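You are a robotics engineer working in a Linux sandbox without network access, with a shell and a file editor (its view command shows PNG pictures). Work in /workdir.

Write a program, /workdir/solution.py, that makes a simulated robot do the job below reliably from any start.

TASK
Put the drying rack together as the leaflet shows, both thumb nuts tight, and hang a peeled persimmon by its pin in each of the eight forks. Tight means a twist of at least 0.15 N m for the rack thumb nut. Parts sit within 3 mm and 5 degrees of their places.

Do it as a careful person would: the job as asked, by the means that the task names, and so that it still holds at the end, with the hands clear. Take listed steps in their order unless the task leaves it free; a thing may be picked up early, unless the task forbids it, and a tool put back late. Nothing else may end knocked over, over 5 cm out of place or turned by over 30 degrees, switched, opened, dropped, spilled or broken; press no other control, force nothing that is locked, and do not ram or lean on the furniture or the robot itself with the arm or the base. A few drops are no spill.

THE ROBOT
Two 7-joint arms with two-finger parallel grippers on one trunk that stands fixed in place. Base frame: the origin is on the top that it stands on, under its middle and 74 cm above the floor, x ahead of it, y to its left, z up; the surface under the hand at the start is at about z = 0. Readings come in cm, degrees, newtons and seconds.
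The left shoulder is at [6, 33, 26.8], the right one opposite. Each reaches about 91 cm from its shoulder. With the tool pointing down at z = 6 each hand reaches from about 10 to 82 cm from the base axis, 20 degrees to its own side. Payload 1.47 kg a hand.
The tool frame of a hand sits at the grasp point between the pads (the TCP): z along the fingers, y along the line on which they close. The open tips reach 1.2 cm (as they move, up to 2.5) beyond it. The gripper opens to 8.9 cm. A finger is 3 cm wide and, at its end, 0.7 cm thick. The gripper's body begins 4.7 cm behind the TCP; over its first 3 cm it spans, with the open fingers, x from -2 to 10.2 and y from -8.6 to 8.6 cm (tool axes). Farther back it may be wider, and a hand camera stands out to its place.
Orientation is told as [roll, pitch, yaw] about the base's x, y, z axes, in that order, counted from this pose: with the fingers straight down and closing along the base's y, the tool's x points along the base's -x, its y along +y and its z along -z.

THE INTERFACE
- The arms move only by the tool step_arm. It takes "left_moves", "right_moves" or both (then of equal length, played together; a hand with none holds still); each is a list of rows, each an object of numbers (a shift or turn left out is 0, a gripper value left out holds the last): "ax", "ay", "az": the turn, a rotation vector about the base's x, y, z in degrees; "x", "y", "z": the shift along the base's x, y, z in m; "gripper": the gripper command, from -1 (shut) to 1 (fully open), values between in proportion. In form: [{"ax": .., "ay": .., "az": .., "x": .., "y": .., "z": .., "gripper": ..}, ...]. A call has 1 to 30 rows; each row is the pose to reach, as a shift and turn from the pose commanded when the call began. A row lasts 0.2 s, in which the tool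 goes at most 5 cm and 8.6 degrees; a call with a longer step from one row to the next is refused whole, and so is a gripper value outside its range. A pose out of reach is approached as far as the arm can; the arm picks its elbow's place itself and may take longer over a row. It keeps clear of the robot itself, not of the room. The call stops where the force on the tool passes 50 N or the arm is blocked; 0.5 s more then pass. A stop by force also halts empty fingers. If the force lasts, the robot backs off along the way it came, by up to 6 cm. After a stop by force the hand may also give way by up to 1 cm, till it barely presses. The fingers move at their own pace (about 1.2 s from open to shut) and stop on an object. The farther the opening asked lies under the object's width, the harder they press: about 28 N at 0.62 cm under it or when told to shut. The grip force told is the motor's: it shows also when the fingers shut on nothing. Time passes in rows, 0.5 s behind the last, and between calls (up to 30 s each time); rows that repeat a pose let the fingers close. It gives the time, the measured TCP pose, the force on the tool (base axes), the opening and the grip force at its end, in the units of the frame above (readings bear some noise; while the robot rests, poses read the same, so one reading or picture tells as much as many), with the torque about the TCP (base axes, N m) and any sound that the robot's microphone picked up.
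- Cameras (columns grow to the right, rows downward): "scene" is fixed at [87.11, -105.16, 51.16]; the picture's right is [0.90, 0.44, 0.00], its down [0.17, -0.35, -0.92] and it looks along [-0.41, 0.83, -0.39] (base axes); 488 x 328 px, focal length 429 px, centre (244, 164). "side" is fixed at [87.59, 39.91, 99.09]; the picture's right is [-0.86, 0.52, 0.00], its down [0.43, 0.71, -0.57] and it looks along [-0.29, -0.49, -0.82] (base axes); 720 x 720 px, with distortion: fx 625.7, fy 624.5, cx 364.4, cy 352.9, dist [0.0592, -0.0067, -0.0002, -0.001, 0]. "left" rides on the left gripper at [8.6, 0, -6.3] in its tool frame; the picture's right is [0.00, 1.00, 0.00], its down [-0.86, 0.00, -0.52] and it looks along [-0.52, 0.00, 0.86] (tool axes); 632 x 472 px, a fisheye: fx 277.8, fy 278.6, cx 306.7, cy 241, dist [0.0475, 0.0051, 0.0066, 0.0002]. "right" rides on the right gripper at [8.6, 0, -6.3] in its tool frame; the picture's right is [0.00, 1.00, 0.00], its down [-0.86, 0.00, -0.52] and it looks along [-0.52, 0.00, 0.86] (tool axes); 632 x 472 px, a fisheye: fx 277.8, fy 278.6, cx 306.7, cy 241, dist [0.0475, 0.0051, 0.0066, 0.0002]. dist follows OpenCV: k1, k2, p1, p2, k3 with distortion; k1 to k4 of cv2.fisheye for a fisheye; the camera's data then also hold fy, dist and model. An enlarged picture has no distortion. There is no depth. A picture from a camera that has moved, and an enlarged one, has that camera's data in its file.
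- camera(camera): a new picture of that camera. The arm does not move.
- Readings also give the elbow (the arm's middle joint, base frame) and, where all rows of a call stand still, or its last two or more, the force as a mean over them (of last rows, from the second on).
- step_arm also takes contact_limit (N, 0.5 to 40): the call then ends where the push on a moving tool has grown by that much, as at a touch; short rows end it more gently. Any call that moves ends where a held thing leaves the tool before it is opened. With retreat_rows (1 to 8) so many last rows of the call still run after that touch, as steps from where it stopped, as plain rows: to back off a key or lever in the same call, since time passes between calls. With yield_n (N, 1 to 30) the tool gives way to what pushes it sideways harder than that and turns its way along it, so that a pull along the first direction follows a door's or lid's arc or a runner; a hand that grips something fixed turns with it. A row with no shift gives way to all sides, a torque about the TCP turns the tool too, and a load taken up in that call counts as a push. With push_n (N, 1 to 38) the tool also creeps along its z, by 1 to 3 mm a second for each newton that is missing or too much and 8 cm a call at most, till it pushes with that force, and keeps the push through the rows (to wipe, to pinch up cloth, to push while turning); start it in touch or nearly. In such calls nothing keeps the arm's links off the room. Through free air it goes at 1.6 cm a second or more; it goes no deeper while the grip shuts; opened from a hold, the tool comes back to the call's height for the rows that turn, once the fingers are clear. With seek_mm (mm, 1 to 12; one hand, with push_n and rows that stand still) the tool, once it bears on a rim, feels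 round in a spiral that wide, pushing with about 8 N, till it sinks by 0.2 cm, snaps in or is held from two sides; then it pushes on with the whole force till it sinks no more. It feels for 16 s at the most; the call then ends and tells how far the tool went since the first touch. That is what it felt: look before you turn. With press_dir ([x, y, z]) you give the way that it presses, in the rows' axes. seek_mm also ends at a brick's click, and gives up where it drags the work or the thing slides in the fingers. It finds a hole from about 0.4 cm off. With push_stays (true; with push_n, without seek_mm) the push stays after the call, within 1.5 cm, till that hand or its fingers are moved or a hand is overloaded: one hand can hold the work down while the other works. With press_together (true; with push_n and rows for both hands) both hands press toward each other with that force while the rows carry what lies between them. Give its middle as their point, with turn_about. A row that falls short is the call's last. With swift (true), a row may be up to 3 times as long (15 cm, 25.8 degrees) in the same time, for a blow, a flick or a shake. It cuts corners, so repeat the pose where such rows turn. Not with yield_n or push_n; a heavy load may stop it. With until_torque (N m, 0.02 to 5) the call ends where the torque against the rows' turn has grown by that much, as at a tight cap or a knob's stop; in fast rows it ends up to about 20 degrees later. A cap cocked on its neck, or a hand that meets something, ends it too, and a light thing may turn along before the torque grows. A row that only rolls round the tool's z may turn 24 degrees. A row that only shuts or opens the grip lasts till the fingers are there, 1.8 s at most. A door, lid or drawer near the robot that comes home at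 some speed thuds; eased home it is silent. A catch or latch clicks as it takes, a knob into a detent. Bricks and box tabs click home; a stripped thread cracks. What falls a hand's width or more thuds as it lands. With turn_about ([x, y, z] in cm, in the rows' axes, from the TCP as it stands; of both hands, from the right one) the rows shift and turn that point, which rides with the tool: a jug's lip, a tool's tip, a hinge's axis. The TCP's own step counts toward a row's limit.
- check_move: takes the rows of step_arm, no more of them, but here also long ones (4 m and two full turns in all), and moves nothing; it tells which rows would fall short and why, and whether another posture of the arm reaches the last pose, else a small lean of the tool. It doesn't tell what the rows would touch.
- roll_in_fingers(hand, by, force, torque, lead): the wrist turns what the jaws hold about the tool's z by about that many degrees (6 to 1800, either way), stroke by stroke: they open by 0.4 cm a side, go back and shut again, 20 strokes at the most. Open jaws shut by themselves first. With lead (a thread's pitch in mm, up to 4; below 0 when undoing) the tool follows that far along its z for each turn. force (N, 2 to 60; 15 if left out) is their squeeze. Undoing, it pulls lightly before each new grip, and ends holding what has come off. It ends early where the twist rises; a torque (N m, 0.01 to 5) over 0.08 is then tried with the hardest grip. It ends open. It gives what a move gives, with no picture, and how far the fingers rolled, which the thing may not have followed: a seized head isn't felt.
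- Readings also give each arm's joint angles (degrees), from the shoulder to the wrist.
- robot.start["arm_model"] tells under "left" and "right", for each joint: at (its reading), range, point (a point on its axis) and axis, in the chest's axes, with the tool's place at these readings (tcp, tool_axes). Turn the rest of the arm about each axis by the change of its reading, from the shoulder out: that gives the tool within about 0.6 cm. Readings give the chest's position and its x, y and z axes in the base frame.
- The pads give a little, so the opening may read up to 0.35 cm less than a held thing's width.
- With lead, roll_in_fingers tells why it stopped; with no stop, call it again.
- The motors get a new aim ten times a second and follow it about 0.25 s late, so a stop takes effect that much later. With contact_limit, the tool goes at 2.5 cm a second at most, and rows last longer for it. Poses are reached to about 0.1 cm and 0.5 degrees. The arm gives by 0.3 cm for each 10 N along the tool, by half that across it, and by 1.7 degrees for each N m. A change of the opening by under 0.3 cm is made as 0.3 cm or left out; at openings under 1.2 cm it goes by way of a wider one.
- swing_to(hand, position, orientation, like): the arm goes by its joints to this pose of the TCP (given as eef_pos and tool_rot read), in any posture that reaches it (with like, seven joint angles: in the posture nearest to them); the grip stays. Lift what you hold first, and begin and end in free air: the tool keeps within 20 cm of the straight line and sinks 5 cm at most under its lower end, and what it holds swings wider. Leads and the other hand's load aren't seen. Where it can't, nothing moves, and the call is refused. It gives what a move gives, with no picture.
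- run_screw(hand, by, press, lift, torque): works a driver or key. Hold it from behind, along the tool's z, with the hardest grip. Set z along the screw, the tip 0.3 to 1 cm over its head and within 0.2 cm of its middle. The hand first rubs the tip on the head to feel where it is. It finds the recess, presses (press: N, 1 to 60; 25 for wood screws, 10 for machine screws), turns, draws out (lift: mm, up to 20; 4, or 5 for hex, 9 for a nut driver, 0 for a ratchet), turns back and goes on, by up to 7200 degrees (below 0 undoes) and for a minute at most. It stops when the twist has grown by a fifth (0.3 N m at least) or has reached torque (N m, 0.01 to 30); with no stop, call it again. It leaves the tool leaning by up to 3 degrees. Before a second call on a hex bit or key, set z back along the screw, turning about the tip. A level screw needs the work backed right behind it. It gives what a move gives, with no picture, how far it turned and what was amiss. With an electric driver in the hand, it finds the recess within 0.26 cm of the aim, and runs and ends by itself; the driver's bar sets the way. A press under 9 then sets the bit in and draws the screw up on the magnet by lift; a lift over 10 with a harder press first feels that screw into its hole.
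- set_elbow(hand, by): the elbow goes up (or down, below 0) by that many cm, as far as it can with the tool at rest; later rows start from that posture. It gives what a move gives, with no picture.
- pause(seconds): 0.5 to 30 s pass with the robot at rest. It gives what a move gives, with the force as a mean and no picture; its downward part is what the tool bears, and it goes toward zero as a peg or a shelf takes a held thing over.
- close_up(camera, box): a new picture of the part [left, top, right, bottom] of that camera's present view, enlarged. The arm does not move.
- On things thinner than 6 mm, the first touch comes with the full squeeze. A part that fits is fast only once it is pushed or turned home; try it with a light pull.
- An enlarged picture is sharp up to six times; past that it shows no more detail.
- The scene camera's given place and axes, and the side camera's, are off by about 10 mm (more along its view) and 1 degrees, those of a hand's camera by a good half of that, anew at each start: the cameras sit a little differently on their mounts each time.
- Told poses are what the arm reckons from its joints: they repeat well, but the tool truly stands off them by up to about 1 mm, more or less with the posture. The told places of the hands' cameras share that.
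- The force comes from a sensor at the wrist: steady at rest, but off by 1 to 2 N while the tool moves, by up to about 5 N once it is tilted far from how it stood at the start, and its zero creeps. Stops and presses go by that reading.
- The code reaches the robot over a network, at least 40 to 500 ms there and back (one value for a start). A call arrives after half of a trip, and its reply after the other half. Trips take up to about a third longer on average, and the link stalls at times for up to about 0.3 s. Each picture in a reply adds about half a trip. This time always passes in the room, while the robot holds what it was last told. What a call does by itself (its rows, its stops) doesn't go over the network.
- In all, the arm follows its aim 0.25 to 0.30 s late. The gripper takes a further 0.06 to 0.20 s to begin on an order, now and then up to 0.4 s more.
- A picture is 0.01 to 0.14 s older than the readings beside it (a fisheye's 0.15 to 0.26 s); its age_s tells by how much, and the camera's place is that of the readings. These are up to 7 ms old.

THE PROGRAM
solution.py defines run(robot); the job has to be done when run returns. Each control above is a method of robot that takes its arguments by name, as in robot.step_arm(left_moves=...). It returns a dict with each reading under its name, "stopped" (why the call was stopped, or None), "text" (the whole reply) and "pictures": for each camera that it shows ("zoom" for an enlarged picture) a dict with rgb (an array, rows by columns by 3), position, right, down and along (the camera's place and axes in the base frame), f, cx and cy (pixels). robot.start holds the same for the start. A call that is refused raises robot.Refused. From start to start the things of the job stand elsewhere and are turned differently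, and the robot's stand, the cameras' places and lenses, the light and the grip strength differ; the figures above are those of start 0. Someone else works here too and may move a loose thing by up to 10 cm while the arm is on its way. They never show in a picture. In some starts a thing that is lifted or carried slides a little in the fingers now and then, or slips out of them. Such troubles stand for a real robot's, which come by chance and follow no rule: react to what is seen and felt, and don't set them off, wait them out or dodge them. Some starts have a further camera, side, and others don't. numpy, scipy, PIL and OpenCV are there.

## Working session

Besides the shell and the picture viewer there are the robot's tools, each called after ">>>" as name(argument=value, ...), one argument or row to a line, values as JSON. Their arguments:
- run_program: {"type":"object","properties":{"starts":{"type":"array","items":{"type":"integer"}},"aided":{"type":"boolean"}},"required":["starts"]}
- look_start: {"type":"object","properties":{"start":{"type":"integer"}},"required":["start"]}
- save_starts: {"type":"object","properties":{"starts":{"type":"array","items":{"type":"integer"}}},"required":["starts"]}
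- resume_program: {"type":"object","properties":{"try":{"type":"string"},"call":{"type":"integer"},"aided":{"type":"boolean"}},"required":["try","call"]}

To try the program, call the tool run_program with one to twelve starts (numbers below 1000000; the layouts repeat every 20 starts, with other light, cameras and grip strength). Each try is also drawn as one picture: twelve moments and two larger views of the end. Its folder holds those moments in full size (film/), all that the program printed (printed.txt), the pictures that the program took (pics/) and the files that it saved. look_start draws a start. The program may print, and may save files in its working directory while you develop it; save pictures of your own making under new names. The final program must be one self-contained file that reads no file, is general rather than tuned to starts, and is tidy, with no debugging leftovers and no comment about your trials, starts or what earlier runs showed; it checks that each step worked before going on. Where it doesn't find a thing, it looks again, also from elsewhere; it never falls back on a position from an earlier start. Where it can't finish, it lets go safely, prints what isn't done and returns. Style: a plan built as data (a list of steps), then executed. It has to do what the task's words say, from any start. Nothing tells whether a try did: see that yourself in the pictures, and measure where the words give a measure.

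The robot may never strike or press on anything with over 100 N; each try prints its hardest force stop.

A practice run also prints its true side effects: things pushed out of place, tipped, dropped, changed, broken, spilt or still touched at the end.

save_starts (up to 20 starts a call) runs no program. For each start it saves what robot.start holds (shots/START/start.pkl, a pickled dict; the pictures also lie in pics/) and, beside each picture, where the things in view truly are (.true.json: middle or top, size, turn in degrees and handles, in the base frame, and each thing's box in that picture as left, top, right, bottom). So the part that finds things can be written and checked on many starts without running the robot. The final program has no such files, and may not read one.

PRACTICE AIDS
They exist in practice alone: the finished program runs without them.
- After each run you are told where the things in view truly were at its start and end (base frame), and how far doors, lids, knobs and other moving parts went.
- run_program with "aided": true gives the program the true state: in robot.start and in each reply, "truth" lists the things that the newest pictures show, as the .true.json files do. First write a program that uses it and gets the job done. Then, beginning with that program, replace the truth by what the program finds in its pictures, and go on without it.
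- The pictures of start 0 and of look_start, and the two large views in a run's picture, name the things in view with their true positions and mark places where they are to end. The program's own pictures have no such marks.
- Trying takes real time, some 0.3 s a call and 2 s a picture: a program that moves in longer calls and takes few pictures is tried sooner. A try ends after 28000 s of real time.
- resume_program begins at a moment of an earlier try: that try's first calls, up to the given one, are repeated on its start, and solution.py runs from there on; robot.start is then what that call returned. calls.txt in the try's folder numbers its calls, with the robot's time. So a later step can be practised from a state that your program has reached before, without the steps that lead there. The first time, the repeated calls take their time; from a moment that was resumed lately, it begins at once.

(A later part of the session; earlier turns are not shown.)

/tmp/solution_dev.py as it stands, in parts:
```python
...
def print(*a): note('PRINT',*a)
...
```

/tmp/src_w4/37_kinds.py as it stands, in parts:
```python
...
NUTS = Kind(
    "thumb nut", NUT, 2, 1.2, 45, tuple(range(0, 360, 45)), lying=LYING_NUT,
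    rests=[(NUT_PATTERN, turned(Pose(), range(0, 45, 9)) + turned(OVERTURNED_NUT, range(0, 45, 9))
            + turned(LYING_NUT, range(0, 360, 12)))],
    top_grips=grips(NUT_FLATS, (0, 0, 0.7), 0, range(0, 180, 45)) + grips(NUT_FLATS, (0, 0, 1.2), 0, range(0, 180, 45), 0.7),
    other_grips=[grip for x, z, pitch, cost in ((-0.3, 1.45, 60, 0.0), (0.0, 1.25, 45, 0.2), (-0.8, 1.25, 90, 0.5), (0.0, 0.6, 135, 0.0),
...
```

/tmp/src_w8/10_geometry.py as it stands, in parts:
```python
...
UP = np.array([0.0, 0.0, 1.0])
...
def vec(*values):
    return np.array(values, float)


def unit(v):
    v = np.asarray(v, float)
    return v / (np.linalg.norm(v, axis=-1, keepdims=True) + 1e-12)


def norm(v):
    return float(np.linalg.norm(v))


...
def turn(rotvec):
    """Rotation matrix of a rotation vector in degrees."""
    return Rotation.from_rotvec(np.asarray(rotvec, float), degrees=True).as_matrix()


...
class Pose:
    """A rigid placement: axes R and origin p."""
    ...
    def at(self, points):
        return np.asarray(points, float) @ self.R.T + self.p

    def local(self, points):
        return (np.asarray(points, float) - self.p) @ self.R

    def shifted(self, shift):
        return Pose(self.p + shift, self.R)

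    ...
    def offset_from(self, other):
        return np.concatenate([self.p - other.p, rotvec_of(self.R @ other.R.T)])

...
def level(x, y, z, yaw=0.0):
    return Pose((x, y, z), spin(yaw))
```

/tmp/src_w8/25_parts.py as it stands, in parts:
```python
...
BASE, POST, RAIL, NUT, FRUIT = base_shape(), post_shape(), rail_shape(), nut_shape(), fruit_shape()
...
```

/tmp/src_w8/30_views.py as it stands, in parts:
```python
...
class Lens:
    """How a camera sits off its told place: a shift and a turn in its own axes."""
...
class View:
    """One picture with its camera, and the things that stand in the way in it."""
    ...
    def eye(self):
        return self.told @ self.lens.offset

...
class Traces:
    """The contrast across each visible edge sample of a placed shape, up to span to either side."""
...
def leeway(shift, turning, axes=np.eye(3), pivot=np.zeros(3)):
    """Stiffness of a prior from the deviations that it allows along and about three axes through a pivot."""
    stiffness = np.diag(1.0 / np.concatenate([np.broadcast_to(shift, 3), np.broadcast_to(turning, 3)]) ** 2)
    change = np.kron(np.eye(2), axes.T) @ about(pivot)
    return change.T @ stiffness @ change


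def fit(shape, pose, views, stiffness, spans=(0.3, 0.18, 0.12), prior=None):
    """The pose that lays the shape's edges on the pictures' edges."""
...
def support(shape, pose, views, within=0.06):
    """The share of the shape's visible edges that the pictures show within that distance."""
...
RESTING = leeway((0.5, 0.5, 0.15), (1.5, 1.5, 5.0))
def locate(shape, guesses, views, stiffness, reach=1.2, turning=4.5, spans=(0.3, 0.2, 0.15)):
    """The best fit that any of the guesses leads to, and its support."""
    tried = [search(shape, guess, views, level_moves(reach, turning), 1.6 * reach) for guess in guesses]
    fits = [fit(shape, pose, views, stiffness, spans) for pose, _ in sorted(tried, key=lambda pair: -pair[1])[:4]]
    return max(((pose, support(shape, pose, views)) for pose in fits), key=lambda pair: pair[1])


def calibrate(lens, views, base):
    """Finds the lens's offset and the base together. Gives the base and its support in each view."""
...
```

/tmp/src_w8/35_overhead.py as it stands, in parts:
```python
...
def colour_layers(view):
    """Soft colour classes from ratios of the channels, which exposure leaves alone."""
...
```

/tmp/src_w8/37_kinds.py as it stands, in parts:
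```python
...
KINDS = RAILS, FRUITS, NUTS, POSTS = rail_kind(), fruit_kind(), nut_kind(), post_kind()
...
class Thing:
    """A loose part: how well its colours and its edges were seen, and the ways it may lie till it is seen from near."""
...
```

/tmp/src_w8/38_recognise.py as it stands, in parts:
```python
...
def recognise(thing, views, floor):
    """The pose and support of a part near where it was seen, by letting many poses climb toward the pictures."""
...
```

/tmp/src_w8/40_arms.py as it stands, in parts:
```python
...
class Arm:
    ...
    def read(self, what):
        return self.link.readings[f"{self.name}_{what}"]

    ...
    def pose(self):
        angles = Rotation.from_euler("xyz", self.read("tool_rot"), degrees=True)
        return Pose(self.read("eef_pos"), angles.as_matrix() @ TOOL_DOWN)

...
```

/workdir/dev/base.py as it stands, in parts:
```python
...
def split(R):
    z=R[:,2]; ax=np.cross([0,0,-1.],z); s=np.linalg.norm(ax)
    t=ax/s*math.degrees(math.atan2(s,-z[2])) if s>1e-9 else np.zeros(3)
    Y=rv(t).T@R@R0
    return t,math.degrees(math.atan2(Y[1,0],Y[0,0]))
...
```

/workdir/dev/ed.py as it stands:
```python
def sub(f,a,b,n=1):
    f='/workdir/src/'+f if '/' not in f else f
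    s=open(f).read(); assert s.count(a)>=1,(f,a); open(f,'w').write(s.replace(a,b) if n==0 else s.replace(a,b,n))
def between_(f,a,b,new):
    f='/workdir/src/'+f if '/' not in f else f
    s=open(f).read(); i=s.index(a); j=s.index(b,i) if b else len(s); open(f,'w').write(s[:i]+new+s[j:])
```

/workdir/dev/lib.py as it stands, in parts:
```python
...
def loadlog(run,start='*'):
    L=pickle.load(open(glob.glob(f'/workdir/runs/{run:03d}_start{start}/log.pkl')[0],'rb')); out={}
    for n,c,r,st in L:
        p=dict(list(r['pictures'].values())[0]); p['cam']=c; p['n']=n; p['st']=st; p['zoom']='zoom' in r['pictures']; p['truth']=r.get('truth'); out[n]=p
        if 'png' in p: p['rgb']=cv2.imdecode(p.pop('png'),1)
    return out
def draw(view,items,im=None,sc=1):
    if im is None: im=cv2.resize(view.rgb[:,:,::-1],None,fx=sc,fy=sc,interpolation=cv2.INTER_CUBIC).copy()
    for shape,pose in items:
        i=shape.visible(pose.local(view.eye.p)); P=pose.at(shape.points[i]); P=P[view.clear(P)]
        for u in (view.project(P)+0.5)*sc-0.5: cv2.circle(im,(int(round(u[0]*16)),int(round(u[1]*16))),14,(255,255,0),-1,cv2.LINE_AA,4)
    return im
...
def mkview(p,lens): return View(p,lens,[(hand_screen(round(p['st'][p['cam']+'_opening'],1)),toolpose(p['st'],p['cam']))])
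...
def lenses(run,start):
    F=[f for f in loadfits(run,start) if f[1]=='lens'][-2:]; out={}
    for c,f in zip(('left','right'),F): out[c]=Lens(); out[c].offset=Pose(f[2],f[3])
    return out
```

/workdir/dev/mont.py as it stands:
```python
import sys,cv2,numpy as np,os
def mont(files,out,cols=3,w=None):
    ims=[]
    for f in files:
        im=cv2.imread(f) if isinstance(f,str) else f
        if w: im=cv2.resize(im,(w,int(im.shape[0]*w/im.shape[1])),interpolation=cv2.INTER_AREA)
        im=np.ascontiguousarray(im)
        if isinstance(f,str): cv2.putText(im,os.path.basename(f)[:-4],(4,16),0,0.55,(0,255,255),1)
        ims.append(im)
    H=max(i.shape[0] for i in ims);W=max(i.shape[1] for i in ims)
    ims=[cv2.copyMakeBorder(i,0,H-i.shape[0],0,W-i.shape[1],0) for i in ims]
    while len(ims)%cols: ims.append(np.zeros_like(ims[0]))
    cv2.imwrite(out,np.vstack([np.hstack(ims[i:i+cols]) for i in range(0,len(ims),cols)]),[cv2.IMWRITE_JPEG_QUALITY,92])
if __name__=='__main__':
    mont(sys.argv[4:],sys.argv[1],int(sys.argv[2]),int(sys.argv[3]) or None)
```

View /tmp/m.jpg

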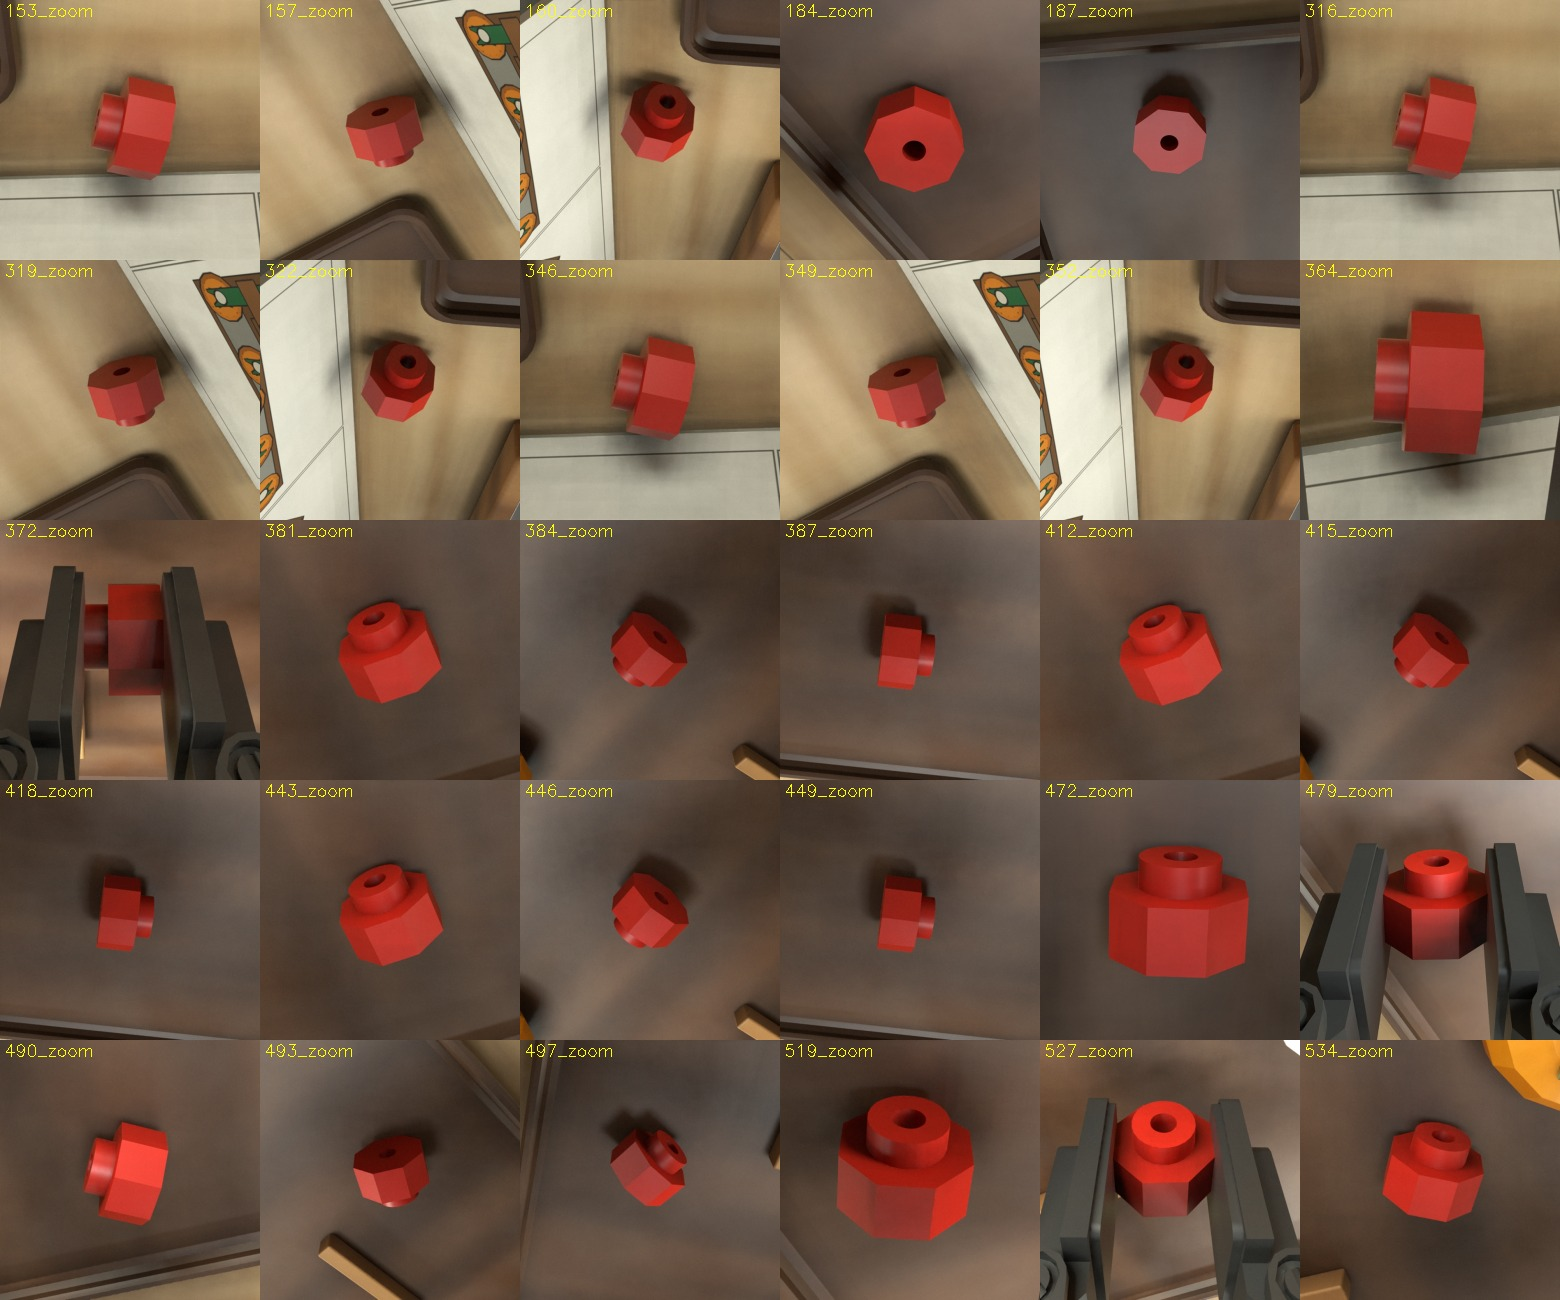

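```bash
cd /workdir && cat dev/lib.py; cat runs/033_start1008/pics/153_zoom.json; ls runs/033_start1008/pics | head -70 | tr '\n' ' '
```

```text
import glob,pickle,sys,os
sys.path.insert(0,'/workdir/dev')
for _f in sorted(glob.glob('/workdir/src/*.py')):
    exec(compile(open(_f).read(),_f,'exec'))
from mont import mont
np.set_printoptions(suppress=True,precision=3,linewidth=200)
def loadlog(run,start='*'):
    L=pickle.load(open(glob.glob(f'/workdir/runs/{run:03d}_start{start}/log.pkl')[0],'rb')); out={}
    for n,c,r,st in L:
        p=dict(list(r['pictures'].values())[0]); p['cam']=c; p['n']=n; p['st']=st; p['zoom']='zoom' in r['pictures']; p['truth']=r.get('truth'); out[n]=p
        if 'png' in p: p['rgb']=cv2.imdecode(p.pop('png'),1)
    return out
def draw(view,items,im=None,sc=1):
    if im is None: im=cv2.resize(view.rgb[:,:,::-1],None,fx=sc,fy=sc,interpolation=cv2.INTER_CUBIC).copy()
    for shape,pose in items:
        i=shape.visible(pose.local(view.eye.p)); P=pose.at(shape.points[i]); P=P[view.clear(P)]
        for u in (view.project(P)+0.5)*sc-0.5: cv2.circle(im,(int(round(u[0]*16)),int(round(u[1]*16))),14,(255,255,0),-1,cv2.LINE_AA,4)
    return im
def paramfit(build,par,free,pose,V,spans=(0.3,0.2,0.12,0.1),dof=(0,1,5)):
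    from scipy.optimize import least_squares
    from scipy.spatial import cKDTree
    par=dict(par)
    for span in spans:
        s=build(**par); T=cKDTree(s.points); S=[]
        for v in V:
            p,n,w=Traces(v,s,pose,span).planes()
            if len(p): S.append((v,T.query(p)[1],n,w))
        D=[]
        for k in free:
            for e in (1e-4,-1e-4):
                q=build(**{**par,k:par[k]+e})
                if len(q.points)==len(s.points): D.append((q.points-s.points)/e); break
        D=np.array(D)
        def tw(x):
            t=np.zeros(6); t[list(dof)]=x[:len(dof)]; return t
        def res(x):
            P=pose.nudged(tw(x)).at(s.points+np.tensordot(x[len(dof):],D,1))
            return np.concatenate([(v.eye.local(P[i])*n).sum(1)*np.sqrt(w) for v,i,n,w in S]+[x*0.01])
        r=least_squares(res,np.zeros(len(dof)+len(free)),loss='cauchy',f_scale=0.025)
        pose=pose.nudged(tw(r.x))
        for k,d in zip(free,r.x[len(dof):]): par[k]+=d
    print({k:round(float(par[k]),3) for k in free},pose.p,round(pose.yaw,2),'med',np.median(abs(r.fun)).round(4),len(r.fun))
    return par,pose

def toolpose(d,c): return Pose(d[c+'_eef_pos'],Rotation.from_euler('xyz',d[c+'_tool_rot'],degrees=True).as_matrix()@TOOL_DOWN)
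def mkview(p,lens): return View(p,lens,[(hand_screen(round(p['st'][p['cam']+'_opening'],1)),toolpose(p['st'],p['cam']))])
def loadfits(run,start): return pickle.load(open(f'/workdir/runs/{run:03d}_start{start}/fits.pkl','rb'))
def lenses(run,start):
    F=[f for f in loadfits(run,start) if f[1]=='lens'][-2:]; out={}
    for c,f in zip(('left','right'),F): out[c]=Lens(); out[c].offset=Pose(f[2],f[3])
    return out
{"position": [44.49, 5.77, 16.97], "right": [-0.0378, -0.9993, 0.0029], "down": [-0.857, 0.0339, 0.5141], "along": [-0.5138, 0.0169, -0.8578], "f": 1501.7, "cx": 285.6, "cy": 332.9, "age_s": 0.202}000_left.json 000_left.png 000_right.json 000_right.png 000_scene.json 000_scene.png 000_side.json 000_side.png 015_right.json 015_right.png 018_right.json 018_right.png 020_right.json 020_right.png 024_left.json 024_left.png 027_left.json 027_left.png 029_left.json 029_left.png 032_zoom.json 032_zoom.png 034_zoom.json 034_zoom.png 037_zoom.json 037_zoom.png 039_zoom.json 039_zoom.png 042_zoom.json 042_zoom.png 048_zoom.json 048_zoom.png 050_zoom.json 050_zoom.png 053_zoom.json 053_zoom.png 055_zoom.json 055_zoom.png 058_zoom.json 058_zoom.png 064_zoom.json 064_zoom.png 067_zoom.json 067_zoom.png 076_zoom.json 076_zoom.png 077_zoom.json 077_zoom.png 090_zoom.json 090_zoom.png 093_zoom.json 093_zoom.png 097_zoom.json 097_zoom.png 104_zoom.json 104_zoom.png 105_zoom.json 105_zoom.png 118_zoom.json 118_zoom.png 123_zoom.json 123_zoom.png 126_zoom.json 126_zoom.png 133_zoom.json 133_zoom.png 134_zoom.json 134_zoom.png 150_zoom.json 150_zoom.png 
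```

```bash
cd /workdir && cat > /tmp/t12.py <<'EOF'
exec(open('/workdir/dev/lib.py').read())
import json
def pic(d,n,kind='zoom'):
    f=f'/workdir/runs/{d}/pics/{n:03d}_{kind}'; p=json.load(open(f+'.json')); p['rgb']=cv2.imread(f+'.png')[:,:,::-1].copy(); return p
if __name__=='__main__':
  d='033_start1008'
  ln=Lens(); base,sh=calibrate(ln,[View(pic(d,n),ln) for n in (32,34,37,39,42)],level(53.7,-7.8,0,-9)); print(base.p,sh,ln.offset.offset_from(Pose()))
  ims=[]
  for ns,p in (((153,157,160),(35.9,6.0,0)),((316,319,322),(35.9,6,0)),((346,349,352),(35.9,6,0)),((381,384,387),None),((412,415,418),None),((443,446,449),None),((490,493,497),None)):
    V=[View(pic(d,n),ln) for n in ns]
    A=np.zeros((3,3));b=np.zeros(3)
    for v in V:
        m=colour_layers(v)['red']; ys,xs=np.nonzero(m>0.5); u=(vec(xs.mean(),ys.mean())-v.centre)/v.focal; r=unit(v.eye.R@np.r_[u,1]); M=np.eye(3)-np.outer(r,r); A+=M;b+=M@v.eye.p
    c=np.linalg.solve(A,b); fl=0 if p else 0.5
    G=[level(c[0],c[1],fl,0)@a for a in NUTS.rests[0][1]]
    th=Thing(NUTS,G[0],G)
    p1,s1=locate(NUT,G,V,RESTING); p2,s2=recognise(th,V,fl)
    print(ns,c.round(2),'locate',round(s1,3),round(p1.tilt),'recog',round(s2,3),round(p2.tilt),[round(support(NUT,p2,[v]),2) for v in V],[round(support(NUT,p2,V,w),2) for w in (0.08,0.1)])
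    ims+=[draw(v,[(NUT,p2)]) for v in V]
  mont(ims[:12],'/tmp/m.jpg',3,470)
EOF
python3 /tmp/t12.py
```

```text
[53.826 -7.744 -0.008] [0.6460910890338785, 0.71012178667836, 0.7257739757827445, 0.5523944175170523, 0.6673942613598915] [-0.397 -0.502  0.135 -0.211  0.052 -0.064]
(153, 157, 160) [35.86  5.81  1.37] locate 0.399 89 recog 0.416 89 [0.26, 0.25, 0.64] [0.42, 0.48]
(316, 319, 322) [35.88  5.8   1.41] locate 0.405 90 recog 0.405 90 [0.24, 0.32, 0.57] [0.44, 0.51]
(346, 349, 352) [35.88  5.81  1.39] locate 0.4 90 recog 0.432 90 [0.27, 0.32, 0.61] [0.43, 0.49]
(381, 384, 387) [44.51 17.03  1.81] locate 0.406 90 recog 0.375 90 [0.35, 0.44, 0.28] [0.4, 0.49]
(412, 415, 418) [44.51 17.    1.81] locate 0.374 90 recog 0.345 90 [0.3, 0.4, 0.27] [0.4, 0.48]
(443, 446, 449) [44.51 17.04  1.83] locate 0.463 89 recog 0.43 89 [0.42, 0.53, 0.27] [0.48, 0.57]
(490, 493, 497) [41.46 23.16  1.76] locate 0.441 91 recog 0.433 91 [0.35, 0.47, 0.42] [0.47, 0.57]
```

View /tmp/m.jpg

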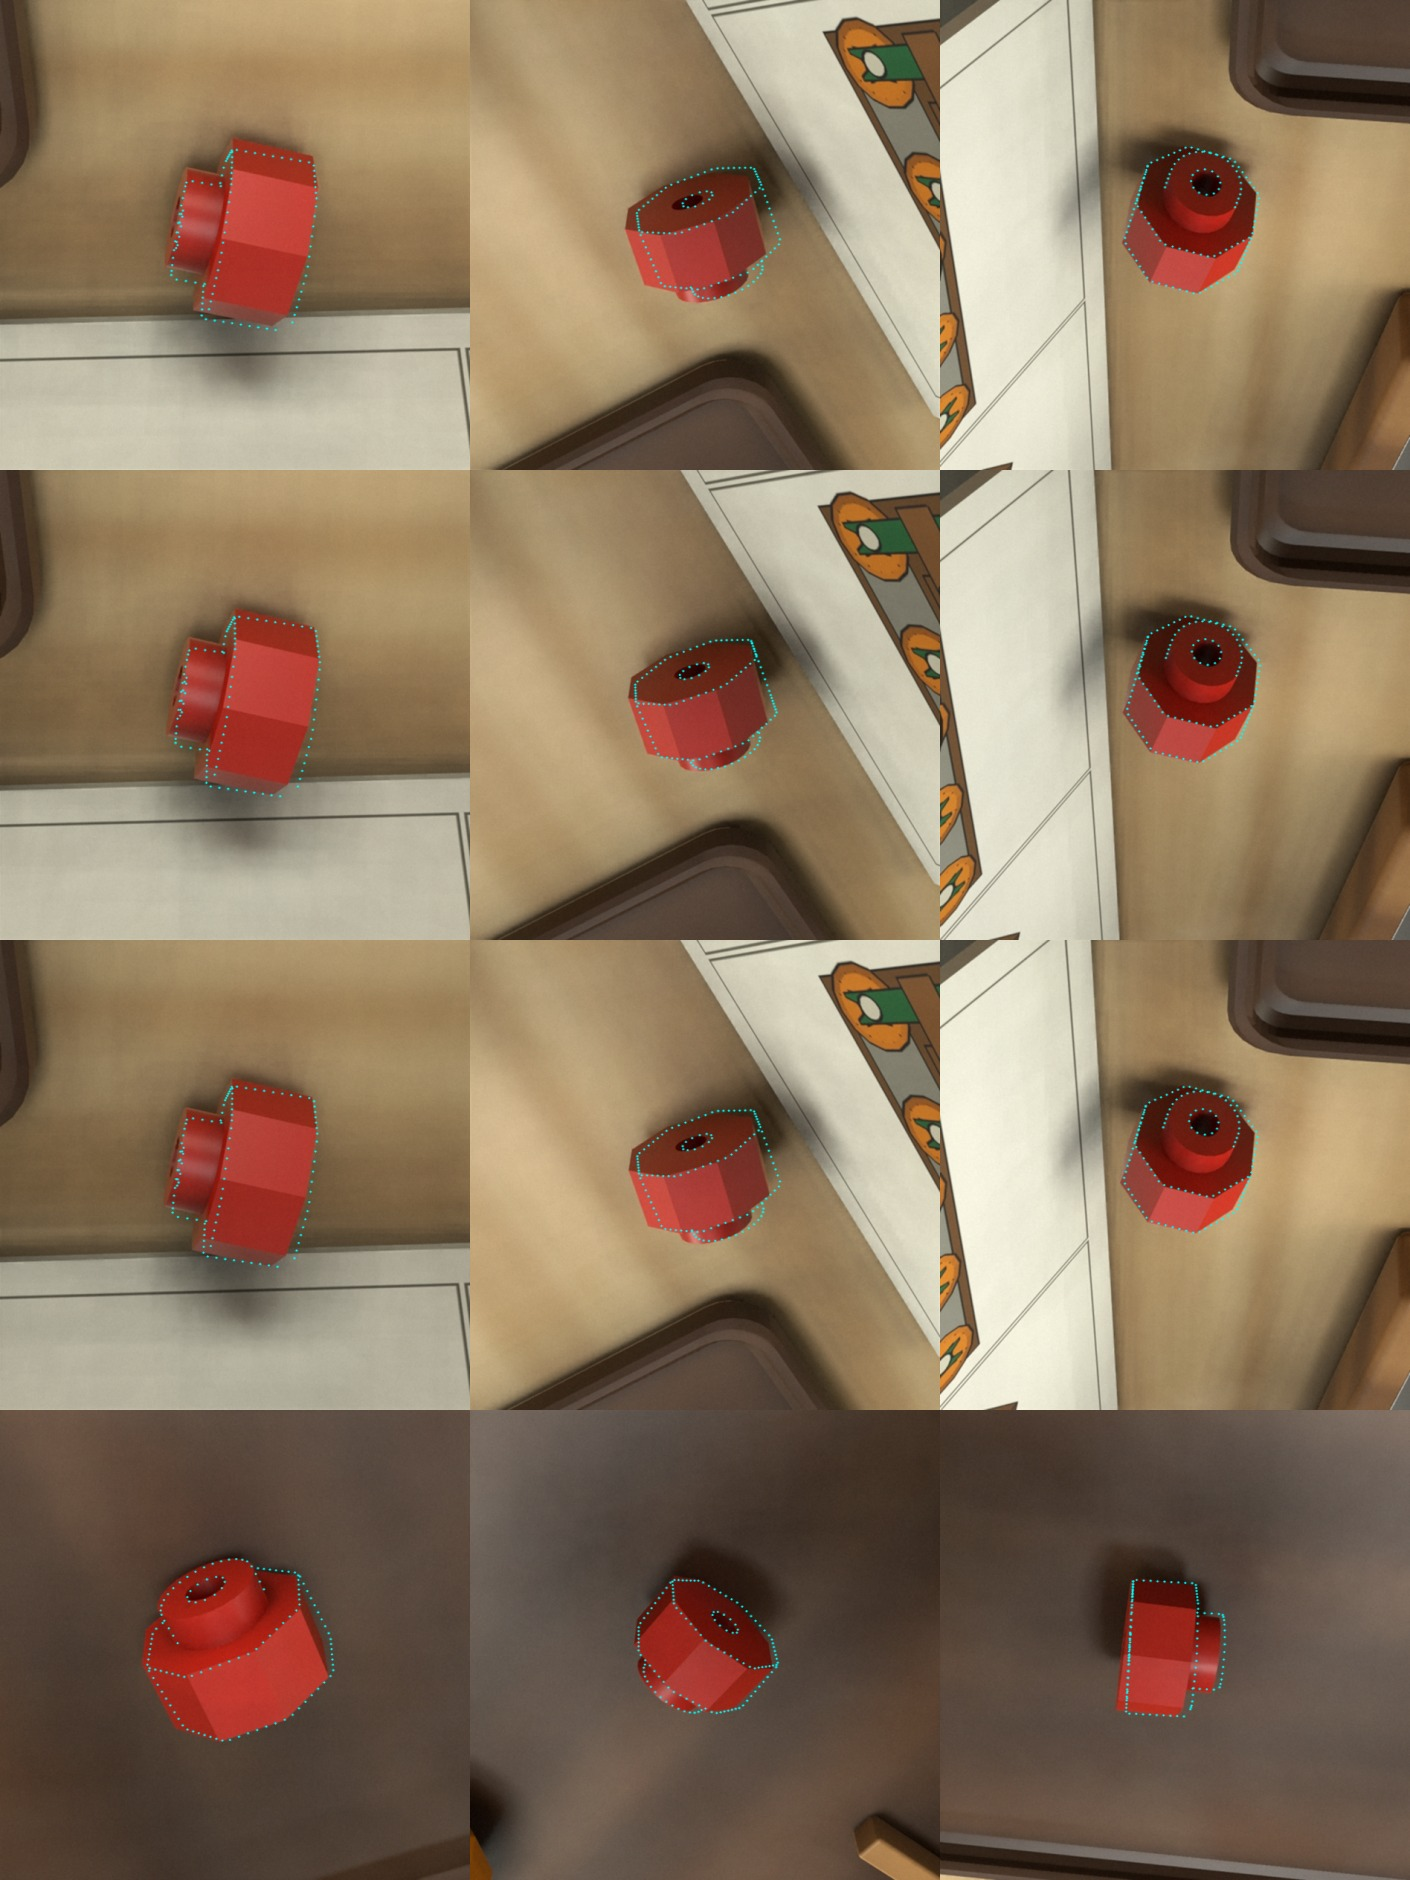

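```bash
cd /workdir && cat > /tmp/t13.py <<'EOF'
__name__='x'; exec(open('/tmp/t12.py').read())
def singly(shape,pose,views): return float(np.mean([support(shape,fit(shape,pose,[v],leeway(0.1,0.3)),[v]) for v in views]))
d='033_start1008'
ln=Lens(); base,sh=calibrate(ln,[View(pic(d,n),ln) for n in (32,34,37,39,42)],level(53.7,-7.8,0,-9))
for ns,p in (((153,157,160),(35.9,6.0,0)),((316,319,322),(35.9,6,0)),((381,384,387),None),((412,415,418),None),((490,493,497),None)):
    V=[View(pic(d,n),ln) for n in ns]
    A=np.zeros((3,3));b=np.zeros(3)
    for v in V:
        m=colour_layers(v)['red']; ys,xs=np.nonzero(m>0.5); u=(vec(xs.mean(),ys.mean())-v.centre)/v.focal; r=unit(v.eye.R@np.r_[u,1]); M=np.eye(3)-np.outer(r,r); A+=M;b+=M@v.eye.p
    c=np.linalg.solve(A,b); fl=0 if p else 0.5
    G=[level(c[0],c[1],fl,0)@a for a in NUTS.rests[0][1]]
    p1,s1=locate(NUT,G,V,RESTING)
    o=[f'true {s1:.2f}/{singly(NUT,p1,V):.2f}']
    for name,g in (('up',G[:5]),('over',G[5:10]),('flip',[p1@Pose((0,0,2.4),turn([180,0,0]))]),('e1',[q.shifted([3,1,0]) for q in G]),('e2',[q.shifted([-2.5,-2,0]) for q in G]),('e3',[q.shifted([0,3,0]) for q in G])):
        p2,s2=locate(NUT,g,V,RESTING); o.append(f'{name} {s2:.2f}/{singly(NUT,p2,V):.2f}')
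    print(ns,*o,sep='  ')
EOF
python3 /tmp/t13.py; cat dev/trace.py | head -80
```

```text
(153, 157, 160)  true 0.40/0.54  up 0.23/0.32  over 0.20/0.22  flip 0.38/0.43  e1 0.11/0.13  e2 0.19/0.17  e3 0.17/0.17
(316, 319, 322)  true 0.40/0.50  up 0.26/0.33  over 0.21/0.23  flip 0.39/0.42  e1 0.11/0.11  e2 0.21/0.19  e3 0.16/0.17
(381, 384, 387)  true 0.41/0.54  up 0.24/0.37  over 0.21/0.25  flip 0.34/0.43  e1 0.08/0.09  e2 0.11/0.10  e3 0.10/0.10
(412, 415, 418)  true 0.37/0.52  up 0.23/0.30  over 0.21/0.22  flip 0.33/0.39  e1 0.13/0.13  e2 0.10/0.10  e3 0.11/0.11
(490, 493, 497)  true 0.44/0.59  up 0.30/0.35  over 0.25/0.27  flip 0.35/0.48  e1 0.09/0.09  e2 0.16/0.15  e3 0.10/0.09
def _fmt(p): return f"{p.p} y{p.yaw:.1f} t{p.tilt:.1f}"
def _wrap(obj,name,after):
    f=getattr(obj,name) if not isinstance(obj,dict) else obj[name]
    def g(*a,**k):
        r=f(*a,**k); after(r,*a,**k); return r
    if isinstance(obj,dict): obj[name]=g
    else: setattr(obj,name,g)
_NAMES={BASE:'base',POST:'post',RAIL:'rail',NUT:'nut',FRUIT:'fruit',TRAY:'tray',LEAFLET:'leaflet'}
_QUIET=[0]; FITS=[]
def _quiet(name):
    f=getattr(Scene,name)
    def g(*a,**k):
        _QUIET[0]+=1
        try: return f(*a,**k)
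        finally: _QUIET[0]-=1
    setattr(Scene,name,g)
for _n in ('find_loose','find_furniture'): _quiet(_n)
_wrap(globals(),'locate',lambda r,shape,guesses,views,*a,**k: _QUIET[0] or (note('locate',_NAMES.get(shape),_fmt(r[0]),f'sup {r[1]:.2f}','moved',r[0].p-guesses[0].p),FITS.append((NCALL[0],_NAMES.get(shape),r[0].p,r[0].R))))
_wrap(globals(),'calibrate',lambda r,lens,*a: (note('calib',_fmt(r[0]),np.round(r[1],2),lens.offset.offset_from(Pose())),FITS.append((NCALL[0],'lens',lens.offset.p,lens.offset.R))))
_wrap(Scene,'find_loose',lambda r,s,*a,**k: note('loose',' | '.join(f"{t.kind.name[:4]} {np.round(t.middle,1)} t{t.pose.tilt:.0f} {t.score:.2f}/{t.shown:.2f}" for t in s.loose)))
_wrap(Job,'settled',lambda r,j,t,v: (note('settled',t.kind.name,_fmt(r),'sup',[round(support(t.kind.shape,r,[x]),2) for x in v]),FITS.append((NCALL[0],_NAMES[t.kind.shape],r.p,r.R))))
_wrap(Job,'take',lambda r,j,g,v: show(g.arm,f'took {g.thing.kind.name} open {g.opening}'))
def _true(t):
    c=[x for x in TRUTH.get('now',[]) if t.kind.name[-3:] in x['name'][-4:]]
    x=min(c,key=lambda x:norm(x['centre']-t.middle),default=None)
    return f"true {x['centre']} t{x.get('tilt')}" if x else 'true -'
_wrap(Job,'inspect',lambda r,j,a,t: note('INSPECTED' if len(r)==3 else 'inspected',a.name[0],t.kind.name,np.round(t.middle,1),f't{t.pose.tilt:.0f}','sup',[round(support(t.kind.shape,t.pose,[x]),2) for x in r],_true(t)))
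_wrap(globals(),'recognise',lambda r,t,v,f: note('recognise',t.kind.name,np.round(t.middle,1),f'sc{t.score:.2f} ->',np.round(r[0].at([0,0,t.kind.middle]),1),f't{r[0].tilt:.0f} sup {r[1]:.2f}'))
def _og(g,j,t,m):
    if not g: return note('ODD none',m)
    note('ODD',g.arm.name[0],f'w{g.grip.width} lean {math.degrees(math.acos(min(1,-g.tool.R[2,2]))):.0f} pitch {math.degrees(math.acos(np.clip(-g.grip.tips.R[2,2],-1,1))):.0f} cost {g.cost:.1f} tips',g.grip.tips.p,'open',g.opening)
_wrap(Job,'odd_grasp',_og)
_wrap(Job,'put_aside',lambda r,j: note('ASIDE',np.round(j.scene.loose[-1].middle,1),f't{j.scene.loose[-1].pose.tilt:.0f}'))
_lih=Job.look_in_hand
def _lih2(j):
    b=j.hold.pose; _lih(j); h=j.hold; d=h.pose.offset_from(b); d[:3]=h.pose.at(h.grip.tips.p)-b.at(h.grip.tips.p)
    note('in hand',h.kind.name,'change',d,'o',h.arm.opening,'g',h.arm.squeeze); FITS.append((NCALL[0],_NAMES[h.kind.shape],h.now.p,h.now.R))
Job.look_in_hand=_lih2
_wrap(Job,'touch',lambda r,j,pose,*a,**k: note('touch',f'{r-pose.p[2]:.2f}','z',f'{r:.2f}','in base',j.scene.base.local(j.hold.now.p)[:2],'F',j.arm.force))
_wrap(Job,'press_down',lambda r,j,h: note('pressed',r,f'{j.hold.now.p[2]-h:.2f}',j.scene.base.local(j.hold.now.p)))
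_wrap(Job,'stroke',lambda r,j,a,*x: r and show(a,'tight'))
_lv=Job.leave
def _lv2(j,place,pose): show(j.arm,'leave'); note('   held at',j.scene.base.local(j.hold.now.p)-place.seat); _lv(j,place,pose)
Job.leave=_lv2
_wrap(Job,'confirm',lambda r,j,p,a: note('CONFIRMED',p.name,p.seen.p-p.seat,f't{p.seen.tilt:.1f}','time',j.link.readings['time_s']))
_TI=Trouble.__init__
def _ti(self,*a): note('TROUBLE',*a); Exception.__init__(self,*a)
Trouble.__init__=_ti
_run=run
def run(robot):
    try: _run(robot)
    except Exception: note(_tb.format_exc()); raise
    finally: note('real',round(_tm.time()-_T0),'cpu',round(_tm.process_time())); dump(); _pk.dump(FITS,open('fits.pkl','wb'))
_PREV={}
_c2=Link.call
def _watch(self,control,**a):
    r=_c2(self,control,**a)
    if r.get('stopped') and 'left the tool' in str(r['stopped']): note('SLIP',[self.readings[k+'_eef_pos'] for k in('left','right')])
    if r.get('pictures') and r.get('truth'):
        for t in r['truth']:
            old=_PREV.setdefault(t['name'],[]); c=np.array(t['centre']); d=min([norm(c-o) for o in old],default=0)
            tcp=min(norm(c-self.readings[k+'_eef_pos']) for k in('left','right'))
            if d>0.6 and tcp>5.5 and NCALL[0]>30: note('MOVED',t['name'],c,'yaw',t.get('yaw'),'tilt',t.get('tilt'),f'{d:.1f}')
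            if d>0.6 and tcp>5.5 or not old: old.append(c)
        if True:
            for t in r['truth']: _PREV[t['name']].append(np.array(t['centre']))
    return r
Link.call=_watch
```

```bash
cd /workdir && python3 - <<'EOF'
exec(open('/workdir/dev/ed.py').read())
between_('30_views.py','def support(shape','def level_moves','''def support(shape, pose, views, within=0.06):
    """The share of the shape's visible edges that the pictures show within that distance.

    Enlarged pictures from several postures disagree by the arm's own error, so each may shift the shape that little.
    """
    shown, total = 0.0, 8.0
    for view in views:
        seen = fit(shape, pose, [view], leeway(0.1, 0.3)) if len(views) > 1 and view.model != "fisheye" else pose
        near = max(within, 0.9 * norm(pose.p - view.eye.p) / view.focal[0])
        traces = Traces(view, shape, seen, 2.5 * near)
        points, planes, weight = traces.planes()
        miss = (view.eye.local(seen.at(points)) * planes).sum(1)
        shown += weight[np.abs(miss) < near].sum()
        total += traces.weight.sum()
    return float(shown / total)


''')
EOF
python3 /tmp/t13.py; grep -h -B4 "isn't where it was seen" runs/032_start4*/log.txt | cut -c1-200 | head -40; grep -c INSPECTED runs/03[02]*/log.txt | tr '\n' ' '
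```

```text
(153, 157, 160)  true 0.57/0.54  up 0.33/0.32  over 0.25/0.24  flip 0.46/0.43  e1 0.13/0.13  e2 0.19/0.19  e3 0.18/0.17
(316, 319, 322)  true 0.54/0.51  up 0.35/0.33  over 0.25/0.24  flip 0.45/0.42  e1 0.13/0.13  e2 0.20/0.20  e3 0.18/0.17
(381, 384, 387)  true 0.60/0.58  up 0.39/0.37  over 0.27/0.26  flip 0.43/0.41  e1 0.10/0.09  e2 0.11/0.11  e3 0.11/0.10
(412, 415, 418)  true 0.54/0.52  up 0.38/0.37  over 0.26/0.25  flip 0.40/0.39  e1 0.13/0.13  e2 0.10/0.10  e3 0.11/0.11
(490, 493, 497)  true 0.63/0.60  up 0.38/0.37  over 0.29/0.28  flip 0.50/0.48  e1 0.09/0.09  e2 0.16/0.15  e3 0.10/0.09
644 locate fruit [23.72 38.03  6.16] y-141.1 t116.2 sup 0.11 moved [-5.5  -0.75  5.3 ]
647 locate fruit [25.48 41.42  6.15] y134.9 t114.5 sup 0.13 moved [-3.74  2.65  5.3 ]
650 locate fruit [28.47 39.31  6.1 ] y3.6 t116.3 sup 0.15 moved [-0.75  0.54  5.24]
650 recognise persimmon [27.8 38.7  2.5] sc0.06 -> [31.  42.   2.4] t64 sup 0.25
650 TROUBLE the persimmon isn't where it was seen
650 PRINT a persimmon at fork 1: the persimmon isn't where it was seen
--
831 locate fruit [22.84 48.19  3.7 ] y-140.3 t116.2 sup 0.21 moved [-6.41  0.86  2.97]
834 locate fruit [23.01 48.02  3.75] y-138.7 t116.3 sup 0.13 moved [-6.24  0.69  3.03]
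837 locate fruit [23.07 48.51  3.58] y134.5 t114.0 sup 0.15 moved [-6.17  1.18  2.85]
837 recognise persimmon [27.9 47.3  2.5] sc0.25 -> [30.3 48.4  4.3] t62 sup 0.23
837 TROUBLE the persimmon isn't where it was seen
837 PRINT a persimmon at fork 4: the persimmon isn't where it was seen
--
857 locate fruit [23.74 42.57  6.24] y-144.5 t117.1 sup 0.27 moved [ 1.25 -2.33  2.98]
860 locate fruit [23.63 42.73  6.24] y-146.2 t117.1 sup 0.19 moved [ 1.13 -2.16  2.98]
863 locate fruit [28.42 44.29  6.  ] y4.7 t117.0 sup 0.21 moved [ 5.92 -0.6   2.74]
863 recognise persimmon [23.4 46.6  2.3] sc0.26 -> [24.9 47.   3.3] t101 sup 0.20
863 TROUBLE the persimmon isn't where it was seen
863 PRINT a persimmon at fork 4: the persimmon isn't where it was seen
--
886 locate fruit [26.52 40.99  3.65] y40.1 t115.6 sup 0.20 moved [1.17 2.3  1.61]
889 locate fruit [26.97 41.49  3.8 ] y43.2 t117.6 sup 0.18 moved [1.62 2.81 1.75]
892 locate fruit [26.7  42.61  3.78] y53.5 t112.9 sup 0.16 moved [1.36 3.92 1.74]
892 recognise persimmon [27.1 39.9  2.6] sc0.14 -> [29.4 41.8  2.5] t72 sup 0.30
892 TROUBLE the persimmon isn't where it was seen
892 PRINT a persimmon at fork 4: the persimmon isn't where it was seen
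--
916 locate fruit [24.95 47.    6.18] y-127.9 t114.9 sup 0.25 moved [-4.8  -0.49  4.05]
919 locate fruit [26.14 46.21  6.24] y-121.5 t115.7 sup 0.21 moved [-3.62 -1.28  4.12]
922 locate fruit [28.45 47.14  6.03] y2.3 t117.5 sup 0.19 moved [-1.3  -0.35  3.91]
922 recognise persimmon [28.  47.5  3.5] sc0.18 -> [28.5 46.4  7.3] t50 sup 0.30
922 TROUBLE the persimmon isn't where it was seen
922 PRINT a persimmon at fork 4: the persimmon isn't where it was seen
--
942 locate fruit [27.27 55.92  6.21] y-111.1 t116.0 sup 0.13 moved [ 3.06 -1.22  2.08]
945 locate fruit [27.39 58.62  6.11] y102.3 t117.6 sup 0.16 moved [3.18 1.48 1.98]
948 locate fruit [27.32 55.56  5.8 ] y-88.9 t115.4 sup 0.15 moved [ 3.11 -1.58  1.67]
948 recognise persimmon [26.1 57.3  3.1] sc0.18 -> [26.2 58.3  2.3] t90 sup 0.23
948 TROUBLE the persimmon isn't where it was seen
runs/030_start48/log.txt:1 runs/030_start57/log.txt:4 runs/030_start68/log.txt:5 runs/030_start77/log.txt:2 runs/032_start45/log.txt:6 runs/032_start46/log.txt:6 runs/032_start47/log.txt:10 runs/032_start49/log.txt:5 runs/032_start50/log.txt:11 runs/032_start51/log.txt:16 runs/032_start52/log.txt:1 runs/032_start53/log.txt:3 runs/032_start88/log.txt:14 runs/032_start97/log.txt:3 
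```

```bash
cd /workdir && cat runs/033_start1010/printed.txt; sed -n 120,215p runs/033_start1010/calls.txt | tr '\n' ';' | cut -c1-3000
```

```text
the thumb nut at the first stud: the right hand was stopped: stopped in row 22 (right hand): the held thing left the tool; the commanded pose is now the measured one
the thumb nut at the first stud: the left hand fell short of its goal
The rack is built and all eight persimmons hang in it.
120 256.5 s step_arm;121 261.7 s step_arm;122 263.7 s step_arm;123 263.8 s close_up;124 269.4 s step_arm;125 271.1 s step_arm;126 271.3 s close_up;127 280.1 s step_arm;128 282.8 s step_arm;129 282.9 s check_move;130 283.5 s check_move;131 285.2 s step_arm;132 291.2 s step_arm;133 293.9 s step_arm;134 294.0 s close_up;135 296.0 s step_arm;136 298.5 s step_arm;137 300.0 s step_arm;138 301.6 s step_arm;139 302.6 s check_move;140 308.1 s step_arm;141 309.4 s step_arm;142 309.6 s check_move;143 312.1 s step_arm;144 317.3 s step_arm;145 321.4 s step_arm;146 323.1 s swing_to;147 324.2 s pause;148 326.5 s step_arm;149 326.7 s camera;150 329.7 s step_arm;151 329.8 s camera;152 333.0 s step_arm;153 333.2 s camera;154 337.4 s step_arm;155 339.7 s step_arm;156 339.9 s camera;157 342.9 s step_arm;158 343.1 s camera;159 346.1 s step_arm;160 346.3 s camera;161 356.3 s step_arm;162 360.6 s step_arm;163 360.8 s close_up;164 366.3 s step_arm;165 368.6 s step_arm;166 368.8 s close_up;167 374.5 s step_arm;168 379.6 s step_arm;169 380.7 s step_arm;170 380.8 s close_up;171 386.8 s check_move;172 386.9 s check_move;173 387.1 s check_move;174 388.2 s check_move;175 389.9 s step_arm;176 395.0 s step_arm;177 396.5 s step_arm;178 396.7 s close_up;179 397.9 s step_arm;180 400.2 s step_arm;181 401.7 s step_arm;182 403.3 s step_arm;183 405.6 s check_move;184 410.8 s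 step_arm;185 412.9 s step_arm;186 413.0 s close_up;187 414.5 s step_arm;188 417.1 s step_arm;189 418.4 s step_arm;190 419.9 s step_arm;191 421.4 s step_arm;192 426.6 s step_arm;193 431.4 s step_arm;194 431.6 s close_up;195 436.9 s step_arm;196 438.7 s step_arm;197 438.9 s close_up;198 444.2 s step_arm;199 449.4 s step_arm;200 449.5 s close_up;201 454.8 s check_move;202 455.5 s check_move;203 457.2 s step_arm;204 461.3 s step_arm;205 461.5 s close_up;206 462.7 s step_arm;207 465.2 s step_arm;208 466.7 s step_arm;209 468.2 s step_arm;210 469.9 s check_move;211 475.0 s step_arm;212 477.8 s step_arm;213 477.9 s close_up;214 479.3 s step_arm;215 481.7 s step_arm;
```

```bash
cd /workdir && cat > /tmp/t14.py <<'EOF'
exec(open('/workdir/dev/lib.py').read())
import re
from multiprocessing import Pool
K={k.name:k for k in KINDS}
def old(shape,pose,views):
    s=t=0
    for v in views:
        tot=Traces(v,shape,pose,0.15).weight.sum(); s+=support(shape,pose,[v])*(tot+8); t+=tot
    return s/(t+8)
def job(d):
    run,s=map(int,re.findall(r'(\d+)_start(\d+)',d)[0]); out=[]
    lines=open(d+'/log.txt').read().split('\n'); L=loadlog(run,s); ln=lenses(run,s)
    for a,b in zip(lines,lines[1:]):
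        m=re.match(r'(\d+) recognise ([a-z ]+) \[.*-> \[(.*)\] t(\d+) sup (\S+)',a)
        if m and ('INSPECTED' in b or "where it was seen" in b):
            n=int(m[1]); kind=K[m[2]]; mid=np.array(m[3].split(),float)
            ns=[k for k in L if k<=n and L[k]['zoom']][-3:]; V=[mkview(L[k],ln[L[k]['cam']]) for k in ns]
            G=[level(mid[0],mid[1],0.3)@a for _,A in kind.rests for a in A]; G[0]=Pose(mid-kind.middle*UP)
            p,sup=recognise(Thing(kind,G[0],G),V,0.0)
            out.append(f"{run}/{s} {n} {kind.name[:5]} {'ok ' if 'INSP' in b else 'REJ'} log t{m[4]} {m[5]} now t{p.tilt:.0f} old {old(kind.shape,p,V):.2f} new {sup:.2f} {mid if 'INSP' not in b else ''}")
    return out
if __name__=='__main__':
    with Pool(6) as P: R=sum(P.map(job,sorted(glob.glob('/workdir/runs/03[02]_start*'))),[])
    print('\n'.join(r for r in R if 'REJ' in r))
    ok=[r for r in R if 'ok ' in r]; ok.sort(key=lambda r:float(r.split('new ')[1].split()[0])); print(len(ok)); print('\n'.join(ok[:12]))
EOF
nproc; OMP_NUM_THREADS=1 timeout 560 python3 /tmp/t14.py
```

```text
2
```

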